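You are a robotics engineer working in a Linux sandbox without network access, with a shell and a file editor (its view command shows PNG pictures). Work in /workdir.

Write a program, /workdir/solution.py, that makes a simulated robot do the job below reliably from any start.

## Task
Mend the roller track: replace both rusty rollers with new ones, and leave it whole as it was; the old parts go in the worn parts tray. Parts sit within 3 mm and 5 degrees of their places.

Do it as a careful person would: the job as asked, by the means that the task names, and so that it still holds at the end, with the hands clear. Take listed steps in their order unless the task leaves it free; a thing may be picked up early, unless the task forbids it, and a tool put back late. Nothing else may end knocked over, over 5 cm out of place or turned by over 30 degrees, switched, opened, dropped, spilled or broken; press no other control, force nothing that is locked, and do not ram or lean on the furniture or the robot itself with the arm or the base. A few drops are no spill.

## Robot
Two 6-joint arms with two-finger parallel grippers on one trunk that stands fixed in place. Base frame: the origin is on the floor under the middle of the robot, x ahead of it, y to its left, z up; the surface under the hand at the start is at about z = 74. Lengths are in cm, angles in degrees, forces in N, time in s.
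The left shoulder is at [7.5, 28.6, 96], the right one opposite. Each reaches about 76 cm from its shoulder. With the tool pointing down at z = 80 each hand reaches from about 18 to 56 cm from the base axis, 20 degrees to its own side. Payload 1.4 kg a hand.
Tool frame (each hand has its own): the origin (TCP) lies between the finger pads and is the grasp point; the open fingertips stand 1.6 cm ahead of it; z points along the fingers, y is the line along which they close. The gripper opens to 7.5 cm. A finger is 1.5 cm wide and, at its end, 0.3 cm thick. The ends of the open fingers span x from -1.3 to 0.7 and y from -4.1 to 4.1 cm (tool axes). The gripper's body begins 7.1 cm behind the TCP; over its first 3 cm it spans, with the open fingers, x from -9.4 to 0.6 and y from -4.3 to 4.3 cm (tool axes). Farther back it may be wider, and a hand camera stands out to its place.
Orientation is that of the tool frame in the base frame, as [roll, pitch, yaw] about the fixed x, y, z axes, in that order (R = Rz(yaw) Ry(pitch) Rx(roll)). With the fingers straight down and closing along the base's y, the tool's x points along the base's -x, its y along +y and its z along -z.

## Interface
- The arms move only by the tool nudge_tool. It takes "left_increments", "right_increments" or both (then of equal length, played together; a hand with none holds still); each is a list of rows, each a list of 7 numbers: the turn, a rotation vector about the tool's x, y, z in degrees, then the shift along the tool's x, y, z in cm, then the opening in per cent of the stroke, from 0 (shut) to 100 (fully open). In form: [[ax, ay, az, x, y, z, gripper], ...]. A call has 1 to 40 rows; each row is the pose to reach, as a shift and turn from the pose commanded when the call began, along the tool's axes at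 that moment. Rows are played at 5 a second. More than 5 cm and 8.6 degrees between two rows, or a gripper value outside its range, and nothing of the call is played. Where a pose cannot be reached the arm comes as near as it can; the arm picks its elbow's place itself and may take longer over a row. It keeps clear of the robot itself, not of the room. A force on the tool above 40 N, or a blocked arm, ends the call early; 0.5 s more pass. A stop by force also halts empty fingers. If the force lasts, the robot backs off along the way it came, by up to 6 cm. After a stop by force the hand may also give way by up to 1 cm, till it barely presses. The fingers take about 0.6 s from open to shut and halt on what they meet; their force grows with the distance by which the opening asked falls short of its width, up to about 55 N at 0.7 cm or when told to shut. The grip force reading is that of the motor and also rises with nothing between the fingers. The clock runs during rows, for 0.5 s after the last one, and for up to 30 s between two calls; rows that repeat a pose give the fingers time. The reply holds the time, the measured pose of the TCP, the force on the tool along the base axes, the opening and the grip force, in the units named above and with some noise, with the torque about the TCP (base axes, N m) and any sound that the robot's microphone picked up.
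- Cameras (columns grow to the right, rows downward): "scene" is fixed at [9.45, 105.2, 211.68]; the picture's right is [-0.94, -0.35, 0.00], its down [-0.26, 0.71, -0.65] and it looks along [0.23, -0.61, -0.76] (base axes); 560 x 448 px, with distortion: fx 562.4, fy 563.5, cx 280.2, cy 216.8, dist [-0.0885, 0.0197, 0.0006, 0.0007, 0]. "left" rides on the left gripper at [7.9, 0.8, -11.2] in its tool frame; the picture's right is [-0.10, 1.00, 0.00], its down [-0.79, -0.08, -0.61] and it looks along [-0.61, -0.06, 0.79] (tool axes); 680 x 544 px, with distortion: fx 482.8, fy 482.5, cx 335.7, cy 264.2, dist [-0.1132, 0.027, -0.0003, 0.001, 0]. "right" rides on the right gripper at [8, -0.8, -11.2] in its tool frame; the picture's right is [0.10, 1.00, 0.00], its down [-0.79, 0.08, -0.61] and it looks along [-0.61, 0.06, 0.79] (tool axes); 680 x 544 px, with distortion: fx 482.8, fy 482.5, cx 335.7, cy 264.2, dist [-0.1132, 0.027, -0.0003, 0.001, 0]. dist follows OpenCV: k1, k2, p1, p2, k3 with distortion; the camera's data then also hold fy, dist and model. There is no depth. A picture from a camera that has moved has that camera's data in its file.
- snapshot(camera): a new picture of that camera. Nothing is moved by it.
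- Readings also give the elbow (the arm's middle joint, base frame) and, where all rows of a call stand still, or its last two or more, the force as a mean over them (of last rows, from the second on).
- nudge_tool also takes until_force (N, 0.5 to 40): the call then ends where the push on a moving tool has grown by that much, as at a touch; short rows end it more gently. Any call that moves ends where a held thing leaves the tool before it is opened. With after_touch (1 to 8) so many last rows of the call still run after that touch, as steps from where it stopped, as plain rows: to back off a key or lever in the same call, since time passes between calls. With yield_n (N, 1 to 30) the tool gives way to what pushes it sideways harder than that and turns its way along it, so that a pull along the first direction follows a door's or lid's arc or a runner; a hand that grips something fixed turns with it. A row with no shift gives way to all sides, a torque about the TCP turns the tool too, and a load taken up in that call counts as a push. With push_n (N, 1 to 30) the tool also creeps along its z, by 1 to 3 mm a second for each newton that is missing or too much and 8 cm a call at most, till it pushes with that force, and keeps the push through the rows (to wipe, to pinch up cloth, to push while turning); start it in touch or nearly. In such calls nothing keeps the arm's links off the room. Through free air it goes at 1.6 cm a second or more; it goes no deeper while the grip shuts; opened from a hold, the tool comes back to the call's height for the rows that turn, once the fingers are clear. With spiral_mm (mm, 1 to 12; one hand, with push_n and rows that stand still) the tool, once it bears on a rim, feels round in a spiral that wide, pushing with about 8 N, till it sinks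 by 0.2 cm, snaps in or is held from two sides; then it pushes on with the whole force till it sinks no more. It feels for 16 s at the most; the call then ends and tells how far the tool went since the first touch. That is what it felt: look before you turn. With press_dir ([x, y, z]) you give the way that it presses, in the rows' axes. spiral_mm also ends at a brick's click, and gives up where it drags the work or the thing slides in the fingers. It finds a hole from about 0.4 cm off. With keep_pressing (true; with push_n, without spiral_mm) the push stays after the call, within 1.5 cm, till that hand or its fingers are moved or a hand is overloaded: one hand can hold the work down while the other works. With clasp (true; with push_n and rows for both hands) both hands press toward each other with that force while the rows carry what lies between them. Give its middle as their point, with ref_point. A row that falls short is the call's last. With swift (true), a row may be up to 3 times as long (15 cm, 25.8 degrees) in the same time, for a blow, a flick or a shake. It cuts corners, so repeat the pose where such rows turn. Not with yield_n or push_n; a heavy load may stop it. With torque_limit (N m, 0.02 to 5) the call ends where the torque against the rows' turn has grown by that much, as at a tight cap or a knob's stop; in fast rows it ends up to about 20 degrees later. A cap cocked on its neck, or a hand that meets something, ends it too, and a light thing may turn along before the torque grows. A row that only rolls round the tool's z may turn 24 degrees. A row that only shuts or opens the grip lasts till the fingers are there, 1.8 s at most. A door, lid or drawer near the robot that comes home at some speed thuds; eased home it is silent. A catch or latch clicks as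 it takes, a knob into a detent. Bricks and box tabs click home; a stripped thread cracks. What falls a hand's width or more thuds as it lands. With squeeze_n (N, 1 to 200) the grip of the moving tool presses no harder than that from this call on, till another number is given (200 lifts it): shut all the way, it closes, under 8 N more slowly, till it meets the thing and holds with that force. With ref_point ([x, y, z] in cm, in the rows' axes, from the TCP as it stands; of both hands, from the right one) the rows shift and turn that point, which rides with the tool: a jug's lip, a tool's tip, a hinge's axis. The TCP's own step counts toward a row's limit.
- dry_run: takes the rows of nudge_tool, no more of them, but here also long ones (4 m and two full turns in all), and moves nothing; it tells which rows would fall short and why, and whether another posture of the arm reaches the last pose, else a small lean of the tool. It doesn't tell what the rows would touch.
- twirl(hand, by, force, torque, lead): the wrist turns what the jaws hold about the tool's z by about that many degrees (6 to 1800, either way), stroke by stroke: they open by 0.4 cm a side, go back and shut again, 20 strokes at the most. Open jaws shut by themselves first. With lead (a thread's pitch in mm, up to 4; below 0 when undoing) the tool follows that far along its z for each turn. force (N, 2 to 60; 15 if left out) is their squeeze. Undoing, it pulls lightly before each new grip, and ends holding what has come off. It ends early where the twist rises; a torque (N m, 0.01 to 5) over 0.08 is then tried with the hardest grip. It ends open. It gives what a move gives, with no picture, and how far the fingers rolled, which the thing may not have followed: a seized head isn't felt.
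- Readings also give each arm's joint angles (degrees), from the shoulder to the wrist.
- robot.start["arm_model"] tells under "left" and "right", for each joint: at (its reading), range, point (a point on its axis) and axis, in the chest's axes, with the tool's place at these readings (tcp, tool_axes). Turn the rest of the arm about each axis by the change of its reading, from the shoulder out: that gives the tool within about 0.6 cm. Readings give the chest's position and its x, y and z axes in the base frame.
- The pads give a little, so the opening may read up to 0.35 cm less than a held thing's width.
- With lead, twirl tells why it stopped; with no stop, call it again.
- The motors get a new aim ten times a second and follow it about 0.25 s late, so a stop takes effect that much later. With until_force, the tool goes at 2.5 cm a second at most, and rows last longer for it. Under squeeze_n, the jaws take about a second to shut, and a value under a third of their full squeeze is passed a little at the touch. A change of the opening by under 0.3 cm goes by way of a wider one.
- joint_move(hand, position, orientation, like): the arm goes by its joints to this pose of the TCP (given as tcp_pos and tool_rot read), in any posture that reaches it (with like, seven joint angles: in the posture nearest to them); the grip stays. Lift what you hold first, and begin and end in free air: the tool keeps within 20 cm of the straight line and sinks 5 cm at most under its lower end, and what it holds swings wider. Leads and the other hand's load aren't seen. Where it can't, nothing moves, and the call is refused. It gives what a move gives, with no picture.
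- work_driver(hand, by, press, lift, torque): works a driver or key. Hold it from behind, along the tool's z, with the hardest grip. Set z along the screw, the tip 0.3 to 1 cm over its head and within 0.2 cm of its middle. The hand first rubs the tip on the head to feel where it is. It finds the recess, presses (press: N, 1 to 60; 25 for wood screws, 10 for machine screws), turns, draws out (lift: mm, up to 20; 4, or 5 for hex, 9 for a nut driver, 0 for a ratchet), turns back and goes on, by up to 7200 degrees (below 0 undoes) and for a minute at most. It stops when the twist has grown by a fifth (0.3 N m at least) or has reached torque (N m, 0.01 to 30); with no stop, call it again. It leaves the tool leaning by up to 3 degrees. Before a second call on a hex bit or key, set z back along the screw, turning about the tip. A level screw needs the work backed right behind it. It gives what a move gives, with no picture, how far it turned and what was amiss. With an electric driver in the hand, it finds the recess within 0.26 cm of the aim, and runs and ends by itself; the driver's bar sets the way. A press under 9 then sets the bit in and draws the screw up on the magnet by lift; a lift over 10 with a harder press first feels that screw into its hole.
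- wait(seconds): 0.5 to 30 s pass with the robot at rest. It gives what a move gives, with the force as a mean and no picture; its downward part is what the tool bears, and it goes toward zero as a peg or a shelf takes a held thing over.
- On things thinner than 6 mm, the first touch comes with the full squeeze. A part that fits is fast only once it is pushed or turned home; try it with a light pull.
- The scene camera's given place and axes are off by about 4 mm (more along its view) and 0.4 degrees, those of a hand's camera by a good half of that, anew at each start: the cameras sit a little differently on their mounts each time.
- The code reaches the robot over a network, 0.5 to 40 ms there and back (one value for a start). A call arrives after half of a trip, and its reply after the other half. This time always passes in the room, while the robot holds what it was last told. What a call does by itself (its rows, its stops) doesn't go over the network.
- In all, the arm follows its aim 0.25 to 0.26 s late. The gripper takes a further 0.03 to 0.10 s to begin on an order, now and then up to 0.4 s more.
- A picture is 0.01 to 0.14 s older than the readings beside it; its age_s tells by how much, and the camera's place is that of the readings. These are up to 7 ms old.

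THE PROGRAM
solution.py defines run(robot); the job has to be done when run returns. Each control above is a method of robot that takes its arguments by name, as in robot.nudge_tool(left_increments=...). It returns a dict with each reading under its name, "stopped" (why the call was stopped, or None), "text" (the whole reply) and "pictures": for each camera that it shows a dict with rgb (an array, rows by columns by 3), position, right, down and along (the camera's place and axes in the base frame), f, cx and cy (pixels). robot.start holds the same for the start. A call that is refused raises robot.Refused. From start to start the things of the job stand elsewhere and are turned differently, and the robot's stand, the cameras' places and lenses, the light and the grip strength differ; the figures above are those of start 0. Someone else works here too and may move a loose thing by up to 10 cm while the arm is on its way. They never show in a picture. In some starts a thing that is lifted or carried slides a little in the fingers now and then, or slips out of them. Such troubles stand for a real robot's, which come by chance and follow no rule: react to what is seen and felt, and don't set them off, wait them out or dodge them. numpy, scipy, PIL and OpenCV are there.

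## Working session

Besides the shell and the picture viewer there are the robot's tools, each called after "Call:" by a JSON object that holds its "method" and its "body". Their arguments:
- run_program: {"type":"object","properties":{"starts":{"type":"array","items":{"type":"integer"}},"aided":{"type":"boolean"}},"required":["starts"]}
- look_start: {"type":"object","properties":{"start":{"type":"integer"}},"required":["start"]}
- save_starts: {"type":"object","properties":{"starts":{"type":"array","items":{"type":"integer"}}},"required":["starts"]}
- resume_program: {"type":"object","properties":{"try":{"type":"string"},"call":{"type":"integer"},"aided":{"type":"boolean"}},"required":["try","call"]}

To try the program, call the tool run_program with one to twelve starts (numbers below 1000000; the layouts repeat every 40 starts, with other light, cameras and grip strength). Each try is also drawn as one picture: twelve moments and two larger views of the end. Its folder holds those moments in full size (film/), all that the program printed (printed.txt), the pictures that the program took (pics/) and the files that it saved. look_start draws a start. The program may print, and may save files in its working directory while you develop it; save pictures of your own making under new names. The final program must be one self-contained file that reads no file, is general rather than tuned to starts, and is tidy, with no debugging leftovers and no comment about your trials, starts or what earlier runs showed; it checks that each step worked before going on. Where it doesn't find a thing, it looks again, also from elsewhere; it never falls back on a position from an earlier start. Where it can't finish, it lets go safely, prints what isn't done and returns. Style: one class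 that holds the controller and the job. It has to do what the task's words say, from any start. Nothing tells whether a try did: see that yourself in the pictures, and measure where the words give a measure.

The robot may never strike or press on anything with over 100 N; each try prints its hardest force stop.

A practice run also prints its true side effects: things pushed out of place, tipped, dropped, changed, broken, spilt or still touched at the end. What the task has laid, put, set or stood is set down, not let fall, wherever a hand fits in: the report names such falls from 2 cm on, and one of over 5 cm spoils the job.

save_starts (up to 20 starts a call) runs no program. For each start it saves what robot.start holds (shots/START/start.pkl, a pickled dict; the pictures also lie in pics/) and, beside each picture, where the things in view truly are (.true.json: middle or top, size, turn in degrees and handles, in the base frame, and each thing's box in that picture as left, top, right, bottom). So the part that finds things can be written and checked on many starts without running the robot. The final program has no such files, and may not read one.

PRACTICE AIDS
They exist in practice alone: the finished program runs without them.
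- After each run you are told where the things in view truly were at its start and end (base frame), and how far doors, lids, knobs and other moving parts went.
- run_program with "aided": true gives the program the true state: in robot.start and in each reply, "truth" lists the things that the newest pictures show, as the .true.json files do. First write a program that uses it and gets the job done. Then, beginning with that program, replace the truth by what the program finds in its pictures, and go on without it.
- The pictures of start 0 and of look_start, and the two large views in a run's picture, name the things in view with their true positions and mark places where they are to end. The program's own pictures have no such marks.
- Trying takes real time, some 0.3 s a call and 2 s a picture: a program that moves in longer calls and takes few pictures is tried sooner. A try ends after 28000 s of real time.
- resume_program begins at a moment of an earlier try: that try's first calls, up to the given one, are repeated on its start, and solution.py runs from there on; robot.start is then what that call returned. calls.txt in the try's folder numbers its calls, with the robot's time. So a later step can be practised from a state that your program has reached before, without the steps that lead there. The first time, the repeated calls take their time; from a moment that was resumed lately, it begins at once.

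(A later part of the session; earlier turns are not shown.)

Call:
{"method": "run_program", "body": {"starts": [76,77,78,79,109,112,114,115]}}

```text
start 76: the program ran to its end; ended at 373 s after 181 calls; force stops 0; side effects: none; picture: runs/021_start76/film.png
truly, at the start (base frame, cm): track frame middle [46.2, 6.1, 77.0], turned -38.0 degrees; track roller middle [35.7, 14.2, 77.8], turned -38.0 degrees; track roller middle [36.4, 38.5, 76.8], turned 9.0 degrees; track roller middle [46.2, 6.1, 77.8], turned -38.0 degrees; track roller middle [42.9, 39.6, 76.8], turned 9.0 degrees; track roller middle [56.6, -2.0, 77.8], turned -38.0 degrees; guide rail middle [40.7, -0.9, 79.8], turned -38.0 degrees; guide rail middle [51.6, 13.1, 79.8], turned -38.0 degrees; rusty roller middle [40.9, 10.1, 77.8], turned -38.0 degrees; rusty roller middle [51.4, 2.1, 77.8], turned -38.0 degrees; worn parts tray top [41.7, -27.2, 74.4], turned -59.0 degrees; roller rest middle [46.3, 40.2, 75.6], turned 9.0 degrees; worn parts tray middle [41.7, -27.2, 76.0], turned -59.0 degrees
truly, at the end (base frame, cm): track frame middle [46.2, 6.1, 77.0], turned -38.0 degrees; track roller middle [35.7, 14.2, 77.8], turned -38.0 degrees; track roller middle [41.0, 10.2, 77.8], turned -38.0 degrees; track roller middle [46.1, 6.1, 77.8], turned -38.0 degrees; track roller middle [51.3, 2.0, 77.8], turned -38.0 degrees; track roller middle [56.6, -1.9, 77.8], turned -38.0 degrees; guide rail middle [40.7, -0.9, 79.8], turned -38.0 degrees; guide rail middle [51.6, 13.1, 79.8], turned -38.0 degrees; rusty roller middle [42.9, -30.8, 76.4], turned -57.0 degrees; rusty roller middle [38.6, -24.7, 76.4], turned -57.0 degrees; worn parts tray top [41.7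, -27.2, 74.4], turned -59.0 degrees; roller rest middle [46.0, 40.1, 75.6], turned 9.0 degrees; worn parts tray middle [41.7, -27.2, 76.0], turned -59.0 degrees
Trouble: the right arm stopped: injected
The track is mended and the rusty rollers are in the tray.
END 372.6 53 1

start 77: the program ran to its end; ended at 323 s after 151 calls; force stops 0; side effects: none; picture: runs/021_start77/film.png
truly, at the start (base frame, cm): track frame middle [41.7, -3.4, 77.0], turned -98.0 degrees; track roller middle [43.6, 9.6, 77.8], turned -98.0 degrees; track roller middle [39.6, 30.9, 76.8], turned 0.0 degrees; track roller middle [41.7, -3.4, 77.8], turned -98.0 degrees; track roller middle [46.2, 31.0, 76.8], turned 0.0 degrees; track roller middle [39.8, -16.5, 77.8], turned -98.0 degrees; guide rail middle [33.0, -2.2, 79.8], turned -98.0 degrees; guide rail middle [50.5, -4.7, 79.8], turned -98.0 degrees; rusty roller middle [42.7, 3.1, 77.8], turned -98.0 degrees; rusty roller middle [40.8, -10.0, 77.8], turned -98.0 degrees; worn parts tray top [43.6, -40.0, 74.4], turned -119.0 degrees; roller rest middle [49.6, 31.0, 75.6], turned 0.0 degrees; worn parts tray middle [43.6, -40.0, 76.0], turned -119.0 degrees
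truly, at the end (base frame, cm): track frame middle [41.7, -3.4, 77.0], turned -98.0 degrees; track roller middle [43.6, 9.7, 77.8], turned -98.0 degrees; track roller middle [42.7, 3.1, 77.8], turned 82.0 degrees; track roller middle [41.7, -3.4, 77.8], turned -98.0 degrees; track roller middle [40.9, -10.0, 77.8], turned -98.0 degrees; track roller middle [39.8, -16.5, 77.8], turned -98.0 degrees; guide rail middle [33.0, -2.2, 79.8], turned -98.0 degrees; guide rail middle [50.5, -4.7, 79.8], turned -98.0 degrees; rusty roller middle [40.8, -43.2, 76.4], turned -120.0 degrees; rusty roller middle [44.8, -37.0, 76.4], turned -120.0 degrees; worn parts tray top [43.6, -40.0, 74.4], turned -119.0 degrees; worn parts tray middle [43.6, -40.0, 76.0], turned -119.0 degrees; roller rest middle [49.4, 31.0, 75.6], turned 0.0 degrees
Trouble: the right arm stopped: injected
The track is mended and the rusty rollers are in the tray.
END 322.7 44 1

start 78: the program ran to its end; ended at 414 s after 163 calls; force stops 0; side effects: none; picture: runs/021_start78/film.png
truly, at the start (base frame, cm): track frame middle [31.8, 2.4, 77.0], turned -92.0 degrees; track roller middle [32.3, 15.6, 77.8], turned -92.0 degrees; track roller middle [20.1, 33.3, 76.8], turned 0.0 degrees; track roller middle [31.8, 2.4, 77.8], turned -92.0 degrees; track roller middle [26.7, 33.4, 76.8], turned 0.0 degrees; track roller middle [31.3, -10.8, 77.8], turned -92.0 degrees; guide rail middle [23.0, 2.8, 79.8], turned -92.0 degrees; guide rail middle [40.6, 2.1, 79.8], turned -92.0 degrees; rusty roller middle [32.1, 9.0, 77.8], turned -92.0 degrees; rusty roller middle [31.5, -4.2, 77.8], turned -92.0 degrees; worn parts tray top [32.3, -34.4, 74.4], turned -96.0 degrees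; roller rest middle [30.1, 33.4, 75.6], turned 0.0 degrees; leaflet middle [60.3, -4.7, 87.3], turned -93.0 degrees; worn parts tray middle [32.3, -34.4, 76.0], turned -96.0 degrees
truly, at the end (base frame, cm): track frame middle [31.8, 2.4, 77.0], turned -92.0 degrees; track roller middle [32.3, 15.5, 77.8], turned -92.0 degrees; track roller middle [32.2, 9.0, 77.8], turned -92.0 degrees; track roller middle [31.8, 2.4, 77.8], turned -92.0 degrees; track roller middle [31.6, -4.2, 77.8], turned -92.0 degrees; track roller middle [31.3, -10.8, 77.8], turned -92.0 degrees; guide rail middle [23.0, 2.8, 79.8], turned -92.0 degrees; guide rail middle [40.6, 2.1, 79.8], turned -92.0 degrees; rusty roller middle [30.8, -38.5, 76.4], turned -96.0 degrees; rusty roller middle [31.9, -31.4, 76.4], turned -96.0 degrees; worn parts tray top [32.3, -34.4, 74.4], turned -96.0 degrees; roller rest middle [29.9, 33.4, 75.6], turned 0.0 degrees; worn parts tray middle [32.3, -34.4, 76.0], turned -96.0 degrees
Trouble: the right arm stopped: injected
Trouble: the part is not where it was
The track is mended and the rusty rollers are in the tray.
END 414.0 50 2

start 79: the program ran to its end; ended at 318 s after 151 calls; force stops 0; side effects: none; picture: runs/021_start79/film.png
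truly, at the start (base frame, cm): track frame middle [44.3, -16.6, 77.0], turned -93.0 degrees; track roller middle [45.0, -3.4, 77.8], turned -93.0 degrees; track roller middle [37.3, 24.9, 76.8], turned 4.0 degrees; track roller middle [44.3, -16.6, 77.8], turned -93.0 degrees; track roller middle [43.9, 25.3, 76.8], turned 4.0 degrees; track roller middle [43.6, -29.8, 77.8], turned -93.0 degrees; guide rail middle [35.5, -16.1, 79.8], turned -93.0 degrees; guide rail middle [53.1, -17.1, 79.8], turned -93.0 degrees; rusty roller middle [44.7, -10.0, 77.8], turned -93.0 degrees; rusty roller middle [43.9, -23.2, 77.8], turned -93.0 degrees; worn parts tray top [36.7, -49.0, 74.4], turned -98.0 degrees; worn parts tray middle [36.7, -49.0, 76.0], turned -98.0 degrees; roller rest middle [47.3, 25.5, 75.6], turned 4.0 degrees
truly, at the end (base frame, cm): track frame middle [44.3, -16.6, 77.0], turned -93.0 degrees; track roller middle [45.0, -3.5, 77.8], turned -93.0 degrees; track roller middle [44.0, -23.2, 77.8], turned -93.0 degrees; track roller middle [44.3, -16.6, 77.8], turned -93.0 degrees; track roller middle [44.8, -10.0, 77.8], turned 87.0 degrees; track roller middle [43.6, -29.8, 77.8], turned -93.0 degrees; guide rail middle [35.5, -16.1, 79.8], turned -93.0 degrees; guide rail middle [53.1, -17.1, 79.8], turned -93.0 degrees; rusty roller middle [36.1, -52.9, 76.4], turned -96.0 degrees; rusty roller middle [36.5, -45.9, 76.4], turned -96.0 degrees; worn parts tray top [36.7, -49.0, 74.4], turned -98.0 degrees; worn parts tray middle [36.7, -49.0, 76.0], turned -98.0 degrees; roller rest middle [46.6, 25.3, 75.6], turned 4.0 degrees
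Trouble: the right arm stopped: injected
The track is mended and the rusty rollers are in the tray.
END 317.9 43 1

start 109: the program ran to its end; ended at 318 s after 174 calls; force stops 0; side effects: none; picture: runs/021_start109/film.png
truly, at the start (base frame, cm): track frame middle [54.6, -13.5, 77.0], turned -95.0 degrees; track roller middle [55.7, -0.4, 77.8], turned -95.0 degrees; track roller middle [36.9, 21.1, 76.8], turned 1.0 degrees; track roller middle [54.6, -13.5, 77.8], turned -95.0 degrees; track roller middle [43.5, 21.3, 76.8], turned 1.0 degrees; track roller middle [53.4, -26.7, 77.8], turned -95.0 degrees; guide rail middle [45.8, -12.7, 79.8], turned -95.0 degrees; guide rail middle [63.4, -14.3, 79.8], turned -95.0 degrees; rusty roller middle [55.1, -6.9, 77.8], turned -95.0 degrees; rusty roller middle [54.0, -20.1, 77.8], turned -95.0 degrees; worn parts tray top [50.0, -44.2, 74.4], turned -80.0 degrees; roller rest middle [46.9, 21.4, 75.6], turned 1.0 degrees; worn parts tray middle [50.0, -44.2, 76.0], turned -80.0 degrees
truly, at the end (base frame, cm): track frame middle [54.6, -13.5, 77.0], turned -95.0 degrees; track roller middle [55.7, -0.4, 77.8], turned -95.0 degrees; track roller middle [53.9, -20.1, 77.8], turned -95.0 degrees; track roller middle [54.6, -13.6, 77.8], turned -95.0 degrees; track roller middle [55.2, -6.9, 77.8], turned -95.0 degrees; track roller middle [53.4, -26.7, 77.8], turned -95.0 degrees; guide rail middle [45.8, -12.7, 79.8], turned -95.0 degrees; guide rail middle [63.4, -14.3, 79.8], turned -95.0 degrees; rusty roller middle [49.8, -48.1, 76.4], turned -81.0 degrees; rusty roller middle [48.7, -41.0, 76.4], turned -81.0 degrees; worn parts tray top [50.0, -44.2, 74.4], turned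 -80.0 degrees; worn parts tray middle [50.0, -44.2, 76.0], turned -80.0 degrees; roller rest middle [46.5, 21.3, 75.6], turned 2.0 degrees
Trouble: the right arm stopped: injected
The track is mended and the rusty rollers are in the tray.
END 318.3 51 1

start 112: the program ran to its end; ended at 689 s after 236 calls; force stops 0; side effects: none; picture: runs/021_start112/film.png
truly, at the start (base frame, cm): track frame middle [38.3, -10.2, 77.0], turned -74.0 degrees; track roller middle [34.7, 2.5, 77.8], turned -74.0 degrees; track roller middle [31.1, 25.0, 76.8], turned -10.0 degrees; track roller middle [38.3, -10.2, 77.8], turned -74.0 degrees; track roller middle [37.6, 23.8, 76.8], turned -10.0 degrees; track roller middle [41.9, -23.0, 77.8], turned -74.0 degrees; guide rail middle [29.8, -12.6, 79.8], turned -74.0 degrees; guide rail middle [46.8, -7.9, 79.8], turned -74.0 degrees; rusty roller middle [36.5, -3.9, 77.8], turned -74.0 degrees; rusty roller middle [40.1, -16.6, 77.8], turned -74.0 degrees; worn parts tray top [32.5, -48.5, 74.4], turned -61.0 degrees; worn parts tray middle [32.5, -48.5, 76.0], turned -61.0 degrees; roller rest middle [40.9, 23.2, 75.6], turned -10.0 degrees; leaflet middle [64.7, -22.3, 87.3], turned -92.0 degrees
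truly, at the end (base frame, cm): track frame middle [38.3, -10.2, 77.0], turned -74.0 degrees; track roller middle [34.7, 2.4, 77.8], turned -74.0 degrees; track roller middle [40.1, -16.6, 77.8], turned -74.0 degrees; track roller middle [38.3, -10.3, 77.8], turned -74.0 degrees; track roller middle [36.6, -3.8, 77.8], turned 106.0 degrees; track roller middle [41.9, -23.0, 77.8], turned -74.0 degrees; guide rail middle [29.8, -12.6, 79.8], turned -74.0 degrees; guide rail middle [46.8, -7.8, 79.8], turned -74.0 degrees; rusty roller middle [33.9, -52.3, 76.4], turned -60.0 degrees; rusty roller middle [30.3, -46.2, 76.4], turned -60.0 degrees; worn parts tray top [32.5, -48.5, 74.4], turned -61.0 degrees; worn parts tray middle [32.5, -48.5, 76.0], turned -61.0 degrees; roller rest middle [40.6, 23.1, 75.6], turned -9.0 degrees
Trouble: the right arm stopped: injected
Trouble: the fingers met something on their way down
Trouble: the rail is not fast on its pins
The track is mended and the rusty rollers are in the tray.
END 689.1 65 3

start 114: the program ran to its end; ended at 345 s after 156 calls; force stops 0; side effects: none; picture: runs/021_start114/film.png
truly, at the start (base frame, cm): track frame middle [41.5, -17.8, 77.0], turned -121.0 degrees; track roller middle [48.3, -6.5, 77.8], turned -121.0 degrees; track roller middle [37.7, 18.0, 76.8], turned -7.0 degrees; track roller middle [41.5, -17.8, 77.8], turned -121.0 degrees; track roller middle [44.2, 17.2, 76.8], turned -7.0 degrees; track roller middle [34.7, -29.1, 77.8], turned -121.0 degrees; guide rail middle [33.9, -13.2, 79.8], turned -121.0 degrees; guide rail middle [49.1, -22.3, 79.8], turned -121.0 degrees; rusty roller middle [44.9, -12.1, 77.8], turned -121.0 degrees; rusty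 roller middle [38.1, -23.5, 77.8], turned -121.0 degrees; worn parts tray top [45.2, -53.6, 74.4], turned -96.0 degrees; roller rest middle [47.6, 16.8, 75.6], turned -7.0 degrees; worn parts tray middle [45.2, -53.6, 76.0], turned -96.0 degrees
truly, at the end (base frame, cm): track frame middle [41.5, -17.8, 77.0], turned -121.0 degrees; track roller middle [48.3, -6.4, 77.8], turned -121.0 degrees; track roller middle [38.1, -23.5, 77.8], turned -121.0 degrees; track roller middle [41.5, -17.8, 77.8], turned -121.0 degrees; track roller middle [45.0, -12.2, 77.8], turned 59.0 degrees; track roller middle [34.8, -29.1, 77.8], turned -121.0 degrees; guide rail middle [33.9, -13.2, 79.8], turned -121.0 degrees; guide rail middle [49.1, -22.3, 79.8], turned -121.0 degrees; rusty roller middle [44.3, -57.3, 76.4], turned -96.0 degrees; rusty roller middle [45.0, -50.6, 76.4], turned -96.0 degrees; worn parts tray top [45.2, -53.6, 74.4], turned -96.0 degrees; worn parts tray middle [45.2, -53.6, 76.0], turned -96.0 degrees; roller rest middle [47.0, 16.8, 75.6], turned -6.0 degrees
Trouble: the right arm stopped: injected
The track is mended and the rusty rollers are in the tray.
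END 345.0 47 1

start 115: the program ran to its end; ended at 357 s after 153 calls; force stops 0; side effects: none; picture: runs/021_start115/film.png
truly, at the start (base frame, cm): track frame middle [40.0, -0.8, 77.0], turned -92.0 degrees; track roller middle [40.3, 12.4, 77.8], turned -92.0 degrees; track roller middle [41.9, 35.3, 76.8], turned -20.0 degrees; track roller middle [40.0, -0.8, 77.8], turned -92.0 degrees; track roller middle [48.1, 33.1, 76.8], turned -20.0 degrees; track roller middle [39.6, -14.0, 77.8], turned -92.0 degrees; guide rail middle [31.1, -0.6, 79.8], turned -92.0 degrees; guide rail middle [48.8, -1.0, 79.8], turned -92.0 degrees; rusty roller middle [40.1, 5.8, 77.8], turned -92.0 degrees; rusty roller middle [39.8, -7.4, 77.8], turned -92.0 degrees; worn parts tray top [44.8, -36.7, 74.4], turned -80.0 degrees; worn parts tray middle [44.8, -36.7, 76.0], turned -80.0 degrees; roller rest middle [51.3, 32.0, 75.6], turned -20.0 degrees
truly, at the end (base frame, cm): track frame middle [40.0, -0.8, 77.0], turned -92.0 degrees; track roller middle [40.3, 12.4, 77.8], turned -92.0 degrees; track roller middle [40.2, 5.8, 77.8], turned -92.0 degrees; track roller middle [40.0, -0.8, 77.8], turned -92.0 degrees; track roller middle [39.8, -7.4, 77.8], turned -92.0 degrees; track roller middle [39.6, -13.9, 77.8], turned -92.0 degrees; guide rail middle [31.1, -0.6, 79.8], turned -91.0 degrees; guide rail middle [48.8, -1.0, 79.8], turned -92.0 degrees; rusty roller middle [43.8, -40.5, 76.4], turned -81.0 degrees; rusty roller middle [43.0, -33.6, 76.4], turned -81.0 degrees; worn parts tray top [44.8, -36.7, 74.4], turned -80.0 degrees; worn parts tray middle [44.8, -36.7, 76.0], turned -80.0 degrees; roller rest middle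 [50.6, 32.2, 75.6], turned -20.0 degrees
Trouble: the right arm stopped: injected
The track is mended and the rusty rollers are in the tray.
END 357.1 46 1
```

```bash
cd /workdir/dev; python3 sm.py 021 | cut -c1-300; grep -v '^  track' ../runs/021_start112/dev.txt | sed -n '/DROP/,$p' | grep -v '^  part\|^  move' | cut -c1-130 | head -50
```

```text
021_start76 <T2L> rT20[pop](lay 31,-43) rR30 rR35 lS30(lay 0,-19) rS35+= lS30+= rT20 DROP[-3.7, -9.2, 9.8] !the right arm stopped: injected!  rT20[snap][pop].[snap].
021_start77 <T2> rT20[pop](lay -12,-15) rR30 rR30 lS30+= lS30+= rT20 DROP[-9.8, -14.5, 11.1] !the right arm stopped: injected!  rT20..[snap].
021_start78 <T1M> rT14[pop] DROP[2.8, 15.8, 13.1][thud] !the right arm stopped: injected!  rT14(lay -0,16) rR12 rR12 lS12+= lS20+= rT14 !the part is not where it was!  rT14.[snap].
021_start79 <T2> rT20[pop](lay 0,-15) rR30 rR30 rS39+= lS35+= rT14 DROP[3.2, -14.9, 8.8] !the right arm stopped: injected!  rT14.[snap].
021_start109 <T2L> rT20[pop](lay -0,-17) rR35 rR30 rS35+= lS30(lay -31,-24) rS35+= rT20 DROP[2.8, -8.8, 7.6][snap] !the right arm stopped: injected! [pop]x.[snap].
021_start112 <T1M> rT20[pop] DROP[7.0, -13.1, 12.8] !the right arm stopped: injected!  lT0 !the fingers met something on their way d!  rT0(lay 36,3) rR30 rR30 rS35+= lS30+= rT0 rT20..... !the rail is not fast on its pins!  lT14 rT20 rT20.[snap].
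021_start114 <T1M> rT20[pop] DROP[1.7, -14.2, 12.7] !the right arm stopped: injected!  rT0(lay -1,-16) rR30 rR30 rS35+= lS35+= rT14.[snap].
021_start115 <T1M> rT20[pop] DROP[7.5, -5.4, 13.3] !the right arm stopped: injected!  rT20(lay 23,2) rR30 rR30 lS30+= lS30+= rT20.[snap].
DROP [  6.97 -13.13  12.77]
STOPPED 51.2 [ 27.69 -21.26  86.9 ] [  7.48 -13.13  12.9 ] 1 injected
TROUBLE the right arm stopped: injected
search the rail 9 [ 26.75 -17.87] [ 27.07 -16.46  74.9 ]
PICK left 1 [ 27.07 -16.46  74.9 ] 104.16267620416225 [3.7 0.  0.9] 0.0
TROUBLE the fingers met something on their way down
search the rail 12 [ 27.23 -16.4 ] [ 26.42 -16.42  74.94]
PICK right 1 [ 26.42 -16.42  74.94] -74.71463648643673 [3.7 0.  0.9] 0.0
  spot 25.10281747733733 [ 50.5  -44.5   74.93] 105.54071540945458 [35.98  2.62]
  load 16 [ 2.79 -0.01  1.43] 0.8 sup 0.60 18 [0.6  0.03 0.21 0.97 1.77 0.23]
  spot 25.10281747733733 [ 50.5  -44.5   74.93] 105.54071540945458 [35.98  2.62]
LAY [35.98  2.62  0.93] 180.0
PICK right 2 [36.57 -4.18 77.8 ] -164.45928459054545 [0.  0.  0.3] -29.999999999999996
  load 19 [0.07 0.02 0.06] -30.2 sup 0.68 68 [0.03 0.01 0.02 0.01 0.11 0.09]
  tray 19 (array([ 31.5, -50. ]), np.float64(29.999999999999996)) 120.468735
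  tray 20 (array([ 31.5, -49. ]), np.float64(29.999999999999996)) 313.29053
search the tray 20 [ 31.72 -49.88] [ 31.5 -49.   74. ]
rust in tray 75.0 1
PICK right 2 [ 40.11 -16.9   77.8 ] -164.45928459054545 [0.  0.  0.3] -29.999999999999996
  load 23 [0.16 0.03 0.2 ] -29.8 sup 0.73 72 [0.03 0.01 0.02 0.01 0.11 0.08]
  tray 23 (array([ 32.5, -49.5]), np.float64(29.999999999999996)) 89.08465
  tray 24 (array([ 31.5, -49. ]), np.float64(29.999999999999996)) 244.85867
search the tray 24 [ 31.97 -49.81] [ 31.5 -49.   74. ]
rust in tray 133.0 2
search a new roller 25 [36. 28.] [37.4  23.33 75.96]
option [37.4  23.33] 4.5 1 left 8.0
option [37.4  23.33] 0 3 right -13.4
option [37.4  23.33] 2.5 3 left 8.0
option [30.79 24.64] 4.5 1 right 6.6
option [30.79 24.64] 0 3 right 6.6
option [30.79 24.64] 2.5 3 right 6.8
PICK right 7 [30.79 24.64 76.23] -100.60177503005791 [0.  0.  0.3] -35.0
  load 28 [0.01 0.03 0.25] -35.2 sup 0.97 83 [0.03 0.01 0.01 0.01 0.1  0.08]
  load 29 [0.03 0.03 0.27] -35.0 sup 0.93 87 [0.03 0.01 0.01 0.01 0.1  0.08]
  tips [  0.05   6.51   4.65   0.08 -11.22   8.77]
  load 30 [0.04 0.03 0.27] -35.1 sup 0.92 87 [0.03 0.01 0.01 0.01 0.1  0.08]
  tips [-0.06  8.54  4.02 -0.13 -9.17  8.21]
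  load 31 [0.05 0.03 0.28] -34.9 sup 0.94 81 [0.06 0.01 0.02 0.01 0.11 0.09]
  tips [-0.04  9.05  3.76  0.03 -9.15  3.83]
  sits [ 0.04 -0.05 -0.03  0.04 -0.04  0.03]
search a new roller 33 [37.4  23.33] [37.3  23.32 76.2 ]
option [37.3  23.32] 0 1 left 8.0
option [37.3  23.32] 2.5 1 left 8.0
PICK left 7 [37.3  23.32 76.2 ] 80.07435958671378 [0.  0.  0.3] -29.999999999999996
  load 36 [-0.06 -0.02  0.25] -30.0 sup 0.95 74 [0.04 0.01 0.02 0.01 0.12 0.08]
  load 37 [-0.06 -0.02  0.26] -30.0 sup 0.92 81 [0.04 0.01 0.02 0.01 0.12 0.08]
  tips [ -0.06   6.47   4.66  -0.03 -11.26   8.78]
  load 38 [-0.03 -0.02  0.26] -30.0 sup 0.88 77 [0.04 0.01 0.02 0.01 0.12 0.08]
  tips [ 0.01  8.54  4.04 -0.16 -9.17  8.19]
  load 39 [-0.04 -0.02  0.27] -29.6 sup 0.91 82 [0.04 0.01 0.02 0.01 0.12 0.08]
```

```bash
cd /workdir/dev; cat fault.txt; cat mk.sh; wc -l p0_dev.py p1_geom.py p2_vis.py p3_job.py; cat p0_dev.py; cat p1_geom.py
```

```text
T2 T2M T2L T1M
cd /workdir/dev; cat p1_geom.py p2_vis.py p0_dev.py p3_job.py $@ > ../solution.py; python3 -c "
import sys;sys.path.insert(0,'/workdir');import solution"
   51 p0_dev.py
  362 p1_geom.py
  293 p2_vis.py
 1002 p3_job.py
 1708 total
import pickle, sys, copy  # DEV
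np.set_printoptions(precision=2, suppress=True, linewidth=250)  # DEV
shown = []  # DEV
def log(*a):  # DEV
    with open('dev.txt', 'a') as f: print(*a, file=f)  # DEV
def draw(v):  # DEV
    im = (255 * (v.rgb / 255) ** .8).astype(np.uint8)[:, :, ::-1].copy()  # DEV
    cv2.drawContours(im, cv2.findContours(1 - v.free, cv2.RETR_LIST, cv2.CHAIN_APPROX_SIMPLE)[0], -1, (255, 0, 255), 1)  # DEV
    for px, good in getattr(v, 'marks', []):  # DEV
        for p, g in zip(px, good): cv2.circle(im, tuple(int(t) for t in p * 16), 18, (0, 255, 0) if g else (0, 0, 255), -1, cv2.LINE_AA, 4)  # DEV
    return im  # DEV
class Recorder:  # DEV
    def __init__(s, robot): s.robot, s.start, s.Refused, s.calls = robot, robot.start, robot.Refused, []  # DEV
    def __getattr__(s, name):  # DEV
        def call(**kw):  # DEV
            r = s.inject(kw) if name == 'nudge_tool' and s.fault else None  # DEV
            r = r or getattr(s.robot, name)(**kw); s.calls.append((name, kw, r)); return r  # DEV
        return call  # DEV
    fault, seen = None, ()  # DEV
    def arm_fault(s, m):  # DEV
        kinds = open('/workdir/dev/fault.txt').read().split(); rng = np.random.default_rng(); s.m = m  # DEV
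        if kinds:  # DEV
            k = rng.choice(kinds); s.fault = ({'T': TEAL, 'R': RUST, 'S': STEEL}[k[0]], int(k[1]), rng.uniform(3.5, 7), k[2:]); log('FAULT', k, s.fault)  # DEV
    def inject(s, kw):  # DEV
        (key, rows), = kw.items(); arm = s.m.left if key[0] == 'l' else s.m.right; paint, nth, h, late = s.fault  # DEV
        if not arm.load or arm.load.paint != paint: return None  # DEV
        if not any(g is arm.load.model and z == arm.load.T[2, 3] for g, z, _ in s.seen): s.seen += ((arm.load.model, arm.load.T[2, 3], arm.command[2, 3]),)  # DEV
        if len(s.seen) < nth: return None  # DEV
        if late == 'M':  # DEV
            if np.linalg.norm((arm.command[:3, :3] @ rows[-1][3:6])[:2]) < 6 or len(rows) < 7: return None  # DEV
            k = int(2 + (h - 3.5) / 3.5 * (len(rows) - 6)); T = arm.command @ pose(rows[k + 1][3:6], turn(rows[k + 1][:3], 1)); wide = [100 * (arm.load.width + 1.0) / 7.5]  # DEV
            s.fault = None; log('DROP', inverse(s.m.track)[:3] @ T[:, 3])  # DEV
            r = dict(s.robot.nudge_tool(**{key: rows[:k] + [rows[k][:6] + wide] + [rows[k + 1][:6] + wide] * 3 + [rows[k + 1]] * 3}))  # DEV
            r.update({'stopped': 'injected'}); s.T = T  # DEV
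            r.update({arm.name + '_tcp_pos': T[:3, 3], arm.name + '_tool_rot': Rotation.from_matrix(T[:3, :3]).as_euler('xyz', degrees=True)})  # DEV
            return r  # DEV
        for k, row in enumerate(rows):  # DEV
            T = arm.command @ pose(row[3:6], turn(row[:3], 1))  # DEV
            over = within(T[:3, 3], s.m.tray if paint == RUST else s.m.track, (13, 11))  # DEV
            if (T[2, 3] > s.seen[-1][2] + h) if not late else (over and T[2, 3] < arm.command[2, 3] - 1 and T[2, 3] < 78.5 + h):  # DEV
                s.fault = None; log('DROP', inverse(s.m.track)[:3] @ T[:, 3])  # DEV
                r = dict(s.robot.nudge_tool(**{key: rows[:k + 1] + [row[:6] + [100 * (arm.load.width + 0.5) / 7.5]] * 4 + [row] * 3}))  # DEV
                r.update({'stopped': 'injected', arm.name + '_tcp_pos': T[:3, 3], arm.name + '_tool_rot': Rotation.from_matrix(T[:3, :3]).as_euler('xyz', degrees=True)})  # DEV
                return r  # DEV
    def save(s):  # DEV
        pickle.dump((s.start, s.calls), open('log.pkl', 'wb'))  # DEV
        flush(); pickle.dump(shown, open('views.pkl', 'wb'))  # DEV
def flush():  # DEV
    if shown and not isinstance(shown[-1], dict):  # DEV
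        v = shown[-1]; cv2.imwrite('v%03d.jpg' % len(shown), draw(v))  # DEV
        shown[-1] = dict(v.ctx, T=v.T, free=np.packbits(v.free), clear=np.packbits(v.clear))  # DEV
from itertools import product
from types import SimpleNamespace

import cv2
import numpy as np
from scipy.spatial.transform import Rotation

X, Y, Z = np.eye(3)
HALF_TURN = np.diag([-1.0, -1, 1, 1])
QUARTER_ROLL = np.array([[1.0, 0, 0, 0], [0, 0, -1, 0], [0, 1, 0, 0], [0, 0, 0, 1]])

# Materials and their rough colours.
BENCH, TEAL, RUST, WOOD, RED, BLUE, BLACK, STEEL, GREY = range(9)
PAINT = np.array([[85, 105, 135], [80, 195, 190], [135, 78, 52], [185, 150, 105], [195, 65, 60],
                  [20, 45, 105], [38, 38, 42], [170, 178, 190], [150, 160, 170]], float)

# How well each material (row) goes with the label that a pixel gets by its colour (column).
LIKENESS = np.array([[1, 0.5, 0.3, 0.6, 0.5, 0.5], [0.04, 1, 0, 0, 0, 0], [0.1, 0, 1, 0.3, 0.3, 0],
                     [0.04, 0, 0.1, 1, 0, 0], [0.04, 0, 0.2, 0, 1, 0], [0.04, 0, 0, 0, 0, 1],
                     [1, 0.6, 0.3, 0.3, 0.3, 0.15], [1, 0.15, 0.1, 0.3, 0.1, 0.1], [1, 0.15, 0.1, 0.15, 0.1, 0.1]])

# Sizes in cm. The track's frame: x along it to the robot's right, y away from the robot, z up.
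BENCH_Z = 74.0
SPACING = 6.6
BAR_IN, BAR_OUT, BAR_TOP = 7.82, 9.9, 4.62
RAIL_Y, RAIL_Z = 8.83, 5.8
RAIL_HALF = np.array([16.97, 0.93, 1.18])
PIN_X, PIN_HEIGHT = 9.9, 1.38
RADIUS, BODY, AXLE, AXLE_Z = 2.0, 7.2, 9.1, 3.8
NEAR, FAR = -1, 1
TRAY_HALF, TRAY_RIM, TRAY_FLOOR = np.array([12.0, 8.5]), 4.0, 0.4

# The arms: degrees that each joint gives per N cm, and the tool's height for crossing the bench.
SOFTNESS = np.array([0.0072, 0.0072, 0.0072, 0.058, 0.058, 0.058])
CROSSING_Z = BENCH_Z + 11.5

# When the job is given up.
MOST_STEPS, MOST_TROUBLES = 80, 12

# The robot's own body, which the hands keep clear of: its deck's front edge and height, its shoulders' radius and top.
DECK_X, DECK_Z, SHOULDER_RADIUS, SHOULDER_Z = 17.9, 85.7, 7.2, 102.6

# Ways to hold a part, the best first: the TCP's place along and above the part's middle, and the fingers' lean.
RAIL_GRIPS = [(3.7, 0.9, lean) for lean in (20, 14, 26, 8, 0)]
ROLLER_GRIPS = [(0, 0.3, lean) for lean in (30, 25, 35, 20, 12)] + [(2, 0.3, 35), (3, 0.3, 39)]
SIDE_GRIPS = [(0, 0.7, lean) for lean in (20, 12, 28)]
END_GRIPS = [(along, 0.4, lean) for along in (-2.5, 2.5, -4.5, 4.5) for lean in (30, 18)]

# How a roller that has fallen into an empty slot may lie: its far tip's y and z, its tilt and its twist.
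FALLEN = [(6.65, 1.3, 21, twist) for twist in (0, -9, 9)] + [(8.6, 7.4, -11, 0), (8.6, 7.4, -2, 0), (8.5, 9.5, -28, 0),
                                                              (AXLE, AXLE_Z, 0, 0)]

# The cells of maps of the bench.
CELL = 0.5
GRID = np.dstack(np.broadcast_arrays(*np.ogrid[10:85:CELL, -75:70:CELL], BENCH_Z))
IN_REACH = np.hypot(GRID[..., 0] - 6, np.abs(GRID[..., 1]) - 30) < 64

# A finger's outline as the hand camera sees it: tool x, distance out from the pad, tool z.
FINGER = np.array([[-4.25, 0, -3.45], [-0.55, 0, 1.7], [0.8, 0, 1.4], [0.8, 0.18, 1.2], [0.8, 0.61, -1.35],
                   [0.8, 2.18, -5.1], [0.8, 2.35, -5.6], [0.8, 2.35, -6.4], [-3.0, 2.3, -6.6], [-5.5, 0, -6.6]])


# ---------------------------------------------------------------- poses and kinematics

def unit(v):
    return v / (np.linalg.norm(v, axis=-1, keepdims=True) + 1e-12)


def pose(p=(0, 0, 0), R=None):
    T = np.eye(4)
    T[:3, 3] = p
    if R is not None:
        T[:3, :3] = R
    return T


def turn(axis, degrees):
    return cv2.Rodrigues(np.asarray(axis, float) * np.radians(degrees))[0]


def rotation(axes):
    """The rotation whose columns are nearest to these three axes."""
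    return Rotation.from_matrix(np.transpose(axes)).as_matrix()


def angles(R):
    """The rotation vector of R in degrees."""
    return np.degrees(Rotation.from_matrix(R).as_rotvec())


def inverse(T):
    return pose(-T[:3, :3].T @ T[:3, 3], T[:3, :3].T)


def apply(T, points):
    return np.asarray(points, float) @ T[:3, :3].T + T[:3, 3]


def shifted(T, by):
    return pose(T[:3, 3] + by, T[:3, :3])


def nudged(T, d):
    """T moved by d: a shift (cm) and a turn (degrees) about its own origin, both in outer axes."""
    return pose(T[:3, 3] + d[:3], turn(d[3:], 1) @ T[:3, :3])


def gap(T, target):
    """The d for which nudged(T, d) is target."""
    return np.r_[target[:3, 3] - T[:3, 3], angles(target[:3, :3] @ T[:3, :3].T)]


def heading(v):
    return np.degrees(np.arctan2(v[1], v[0]))


def flat(x, y, z, yaw):
    return pose((x, y, z), turn(Z, yaw))


def above(T, height):
    """A tool pose moved as nearly straight up as it can be without moving across the fingers."""
    return shifted(T, height * unit(Z - T[:3, 1] * T[2, 1]))


def facing(T, direction):
    """T, or T turned half round about its z axis, whichever has its x axis along the direction."""
    return T if T[:3, 0] @ direction >= 0 else T @ HALF_TURN


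def apart(a, b):
    return np.linalg.norm(np.subtract(a[:2], b[:2]))


def mismatch(A, B, per_degree):
    """How far two poses are apart in cm, with each degree counted as that many."""
    return np.linalg.norm(gap(A, B) * np.repeat([1, per_degree], 3))


def between(poses, step, swing):
    """The poses of a path after its first, at most step cm and swing degrees apart."""
    out = []
    for a, b in zip(poses, poses[1:]):
        d = gap(a, b)
        n = int(np.ceil(max(np.linalg.norm(d[:3]) / step, np.linalg.norm(d[3:]) / swing, 1)))
        out += [nudged(a, d * k / n) for k in range(1, n + 1)]
    return out


def forward(arm, q):
    """The tool's pose at joint angles q, and its Jacobian per degree."""
    T, points, axes = np.eye(4), [], []
    for point, axis, angle in zip(arm.points, arm.axes, q - arm.at):
        points.append(apply(T, point))
        axes.append(T[:3, :3] @ axis)
        R = turn(axis, angle)
        T = T @ pose(point - R @ point, R)
    T = T @ arm.home
    return T, np.vstack([np.radians(np.cross(axes, T[:3, 3] - points)).T, np.transpose(axes)])


def solve(arm, target, q, margin=1.0):
    """Joint angles near q for a tool pose, and by how much they miss it."""
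    weight = np.array([1, 1, 1, 0.3, 0.3, 0.3])
    last = np.inf
    for _ in range(40):
        T, J = forward(arm, q)
        error = gap(T, target) * weight
        miss = np.linalg.norm(error)
        if miss < 0.003 or abs(last - miss) < 0.002 * miss:
            break
        J, last = J * weight[:, None], miss
        dq = np.linalg.solve(J.T @ J + 3e-4 * np.eye(6), J.T @ error)
        q = np.clip(q + dq / max(1, np.abs(dq).max() / 20), arm.low + margin, arm.high - margin)
    return q, miss


def calibrate(arm, q, tool):
    """Makes the model give this tool pose at q, by the zeros of its wrist's joints and a shift of the whole."""
    for _ in range(3):
        T, J = forward(arm, q)
        arm.at = arm.at - np.r_[0, 0, 0, np.linalg.lstsq(J[3:, 3:], gap(T, tool)[3:], rcond=0.1)[0]]
    shift = tool[:3, 3] - forward(arm, q)[0][:3, 3]
    arm.points, arm.home = arm.points + shift, shifted(arm.home, shift)


# ---------------------------------------------------------------- solid models

def prism(outline, y0, y1, paint):
    """A convex outline in (x, z), counter-clockwise, drawn out along y."""
    a = np.array([[x, y0, z] for x, z in outline], float)
    b = a + Y * (y1 - y0)
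    a1, b1 = np.roll(a, -1, 0), np.roll(b, -1, 0)
    normals = np.vstack([unit(np.cross(Y, a1 - a)), -Y, Y])
    planes = np.c_[normals, (normals * np.vstack([a, a[0], b[0]])).sum(1)]
    edges = np.concatenate([np.stack(ends, 1) for ends in ((a, a1), (b, b1), (a, b))])
    return dict(planes=planes, edges=edges, paint=paint)


def box(x0, x1, y0, y1, z0, z1, paint):
    return prism([(x0, z0), (x1, z0), (x1, z1), (x0, z1)], y0, y1, paint)


def rod(a, b, radius, paint, **extra):
    return dict(ends=np.array([a, b], float), radius=radius, paint=paint, **extra)


def placed(solids, T):
    out = []
    for solid in solids:
        if 'planes' in solid:
            normals = solid['planes'][:, :3] @ T[:3, :3].T
            planes = np.c_[normals, solid['planes'][:, 3] + normals @ T[:3, 3]]
            out.append(dict(solid, planes=planes, edges=apply(T, solid['edges'])))
        else:
            out.append(dict(solid, ends=apply(T, solid['ends'])))
    return out


def rail_model():
    x, y, z = RAIL_HALF
    holes = [rod((at, 0, z - 0.01), (at, 0, z + 0.01), 0.365, BLACK, rims=[1]) for at in (-PIN_X, PIN_X)]
    return [box(-x, x, -y, y, -z, z, TEAL)] + holes


def roller_model(paint):
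    caps = [rod(s * BODY * X, s * 7.35 * X, 1.95, BLACK) for s in (-1, 1)]
    return [rod(-BODY * X, BODY * X, RADIUS, paint), *caps, rod(-7.7 * X, 7.7 * X, 0.85, BLACK, mute=True),
            rod(-AXLE * X, AXLE * X, 0.4, STEEL, mute=True)]


def frame_model():
    """The two side bars, each a sill with blocks between its chamfered slots."""
    solids = []
    for y0, y1 in ((-BAR_OUT, -BAR_IN), (BAR_IN, BAR_OUT)):
        solids.append(box(-17, 17, y0, y1, 0, 3.4, GREY))
        for k in range(-3, 3):
            a, b = k * SPACING, (k + 1) * SPACING
            left = [(a + 0.65, BAR_TOP), (a + 0.44, 4.4), (a + 0.44, 3.4)] if k > -3 else [(-17, BAR_TOP), (-17, 3.4)]
            right = [(b - 0.44, 3.4), (b - 0.44, 4.4), (b - 0.65, BAR_TOP)] if k < 2 else [(17, 3.4), (17, BAR_TOP)]
            solids.append(prism(left + right, y0, y1, GREY))
    return solids


def tray_walls():
    """The tray's walls, made thicker than they are because its pose is known only roughly."""
    x, y = TRAY_HALF - 0.2
    return ([box(s * x - 0.6, s * x + 0.6, -y, y, 0, TRAY_RIM, RED) for s in (-1, 1)]
            + [box(-x, x, s * y - 0.6, s * y + 0.6, 0, TRAY_RIM, RED) for s in (-1, 1)])


def track_model(slots, sides):
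    solids = frame_model()
    for side in sides:
        solids += placed(rail_model(), rail_pose(side))
    for slot, paint in enumerate(slots):
        if paint is not None:
            solids += placed(roller_model(paint), slot_pose(slot))
    return solids


def rail_pose(side=NEAR, height=0.0):
    return pose((0, side * RAIL_Y, RAIL_Z + height))


def slot_pose(slot, tip_y=AXLE, tip_z=AXLE_Z, tilt=0.0, aside=0.0):
    """A roller in the track's frame, given by its far tip and by how far its near end is raised."""
    R = turn(X, -tilt) @ turn(Z, -90)
    return pose(np.array([(slot - 2) * SPACING + aside, tip_y, tip_z]) + AXLE * R[:, 0], R)


def grip_pose(along, height, pitch):
    """The tool in the frame of a long part: camera over its +x end, fingers leaning toward -x."""
    return pose((along, 0, height), turn(X, 180) @ turn(Y, -pitch))


def lean_of(grip):
    return -np.degrees(np.arcsin(grip[2, 0]))


def make_part(paint, T, home=None):
    """A rail or a roller at T; home is its pose in the track's frame if it sits there."""
    rail = paint == TEAL
    return SimpleNamespace(paint=paint, T=T, home=np.eye(4) if home is None else home, seated=home is not None,
                           model=rail_model() if rail else roller_model(paint),
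                           width=1.86 if rail else 3.93, top=RAIL_HALF[2] if rail else RADIUS,
                           reach=RAIL_HALF[0] if rail else AXLE, weight=2.0 if rail else 2.5,
                           proof={TEAL: 0.63, STEEL: 0.66, RUST: 0.5}[paint],
                           grip=None, slot=None, setbacks=0,
                           aside=False, hemmed=False, fallen=False, on_side=False, upended=False)


def place_rail(rail, T):
    """Notes a loose rail's pose. Its frame's z stays up even where it lies on its side; then its model is turned."""
    rail.on_side = abs(T[2, 2]) < 0.7
    roll = QUARTER_ROLL if rail.on_side else np.eye(4)
    _, half_width, rail.top = np.abs(apply(roll, RAIL_HALF))
    rail.T, rail.model, rail.width = facing(T @ roll.T, rail.T[:3, 0]), placed(rail_model(), roll), 2 * half_width


def cast(solids, eye, rays):
    """The first solid on each ray: its distance, its paint and the upward part of its normal."""
    rows = np.arange(len(rays))
    distance, paint, up = np.full(len(rays), 1e4), np.full(len(rays), BENCH), np.ones(len(rays))
    for solid in solids:
        if 'planes' in solid:
            normals, offsets = solid['planes'][:, :3], solid['planes'][:, 3]
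        else:
            a, b = solid['ends']
            axis = unit(b - a)
            normals, offsets = np.array([-axis, axis]), np.array([-axis @ a, axis @ b])
        slope = rays @ normals.T + 1e-12
        t = (offsets - normals @ eye) / slope
        entries = np.where(slope < 0, t, -1e4)
        face = entries.argmax(1)
        enter, leave, rise = entries[rows, face], np.where(slope > 0, t, 1e4).min(1), normals[face, 2]
        if 'ends' in solid:
            o = eye - a - axis * ((eye - a) @ axis)
            r = rays - np.outer(rays @ axis, axis)
            rr, ro = (r * r).sum(1) + 1e-12, r @ o
            square = ro ** 2 - rr * (o @ o - solid['radius'] ** 2)
            root = np.sqrt(np.maximum(square, 0))
            t0, t1 = (-ro - root) / rr, np.where(square > 0, (-ro + root) / rr, -1e4)
            rise = np.where(t0 > enter, (o[2] + t0 * r[:, 2]) / solid['radius'], rise)
            enter, leave = np.maximum(enter, t0), np.minimum(leave, t1)
        hit = (enter < leave) & (enter > 0) & (enter < distance)
        distance[hit], paint[hit], up[hit] = enter[hit], solid['paint'], rise[hit]
    return distance, paint, up


def along_lines(lines, step):
    """Evenly spaced points on line segments, as rows of point and direction."""
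    rows = [np.zeros((0, 6))]
    for a, b in lines:
        length = np.linalg.norm(b - a)
        if length > 0.6:
            n = int(np.ceil(length / step)) + (length < 3)
            rows.append(np.c_[a + np.outer((np.arange(n) + 0.5) / n, b - a), np.tile(unit(b - a), (n, 1))])
    return np.vstack(rows)


def outline(solids, eye, step):
    """Points on the solids' edges and silhouettes, as rows of point and direction."""
    rows = []
    for solid in solids:
        if solid.get('mute'):
            continue
        if 'planes' in solid:
            rows.append(along_lines(solid['edges'], step))
            continue
        ends, radius = solid['ends'], solid['radius']
        axis = unit(ends[1] - ends[0])
        o = eye - ends[0] - axis * ((eye - ends[0]) @ axis)
        e1, e2 = unit(o), unit(np.cross(axis, o))
        c = min(radius / np.linalg.norm(o), 1)
        rows.append(along_lines([ends + radius * (c * e1 + s * np.sqrt(1 - c * c) * e2) for s in (-1, 1)], step))
        w = np.linspace(0, 2 * np.pi, max(12, int(12 * radius / step)), endpoint=False)[:, None]
        for end in ends[solid.get('rims', [0, 1])]:
            rows.append(np.c_[end + radius * (np.cos(w) * e1 + np.sin(w) * e2), np.cos(w) * e2 - np.sin(w) * e1])
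    return np.vstack(rows)
```

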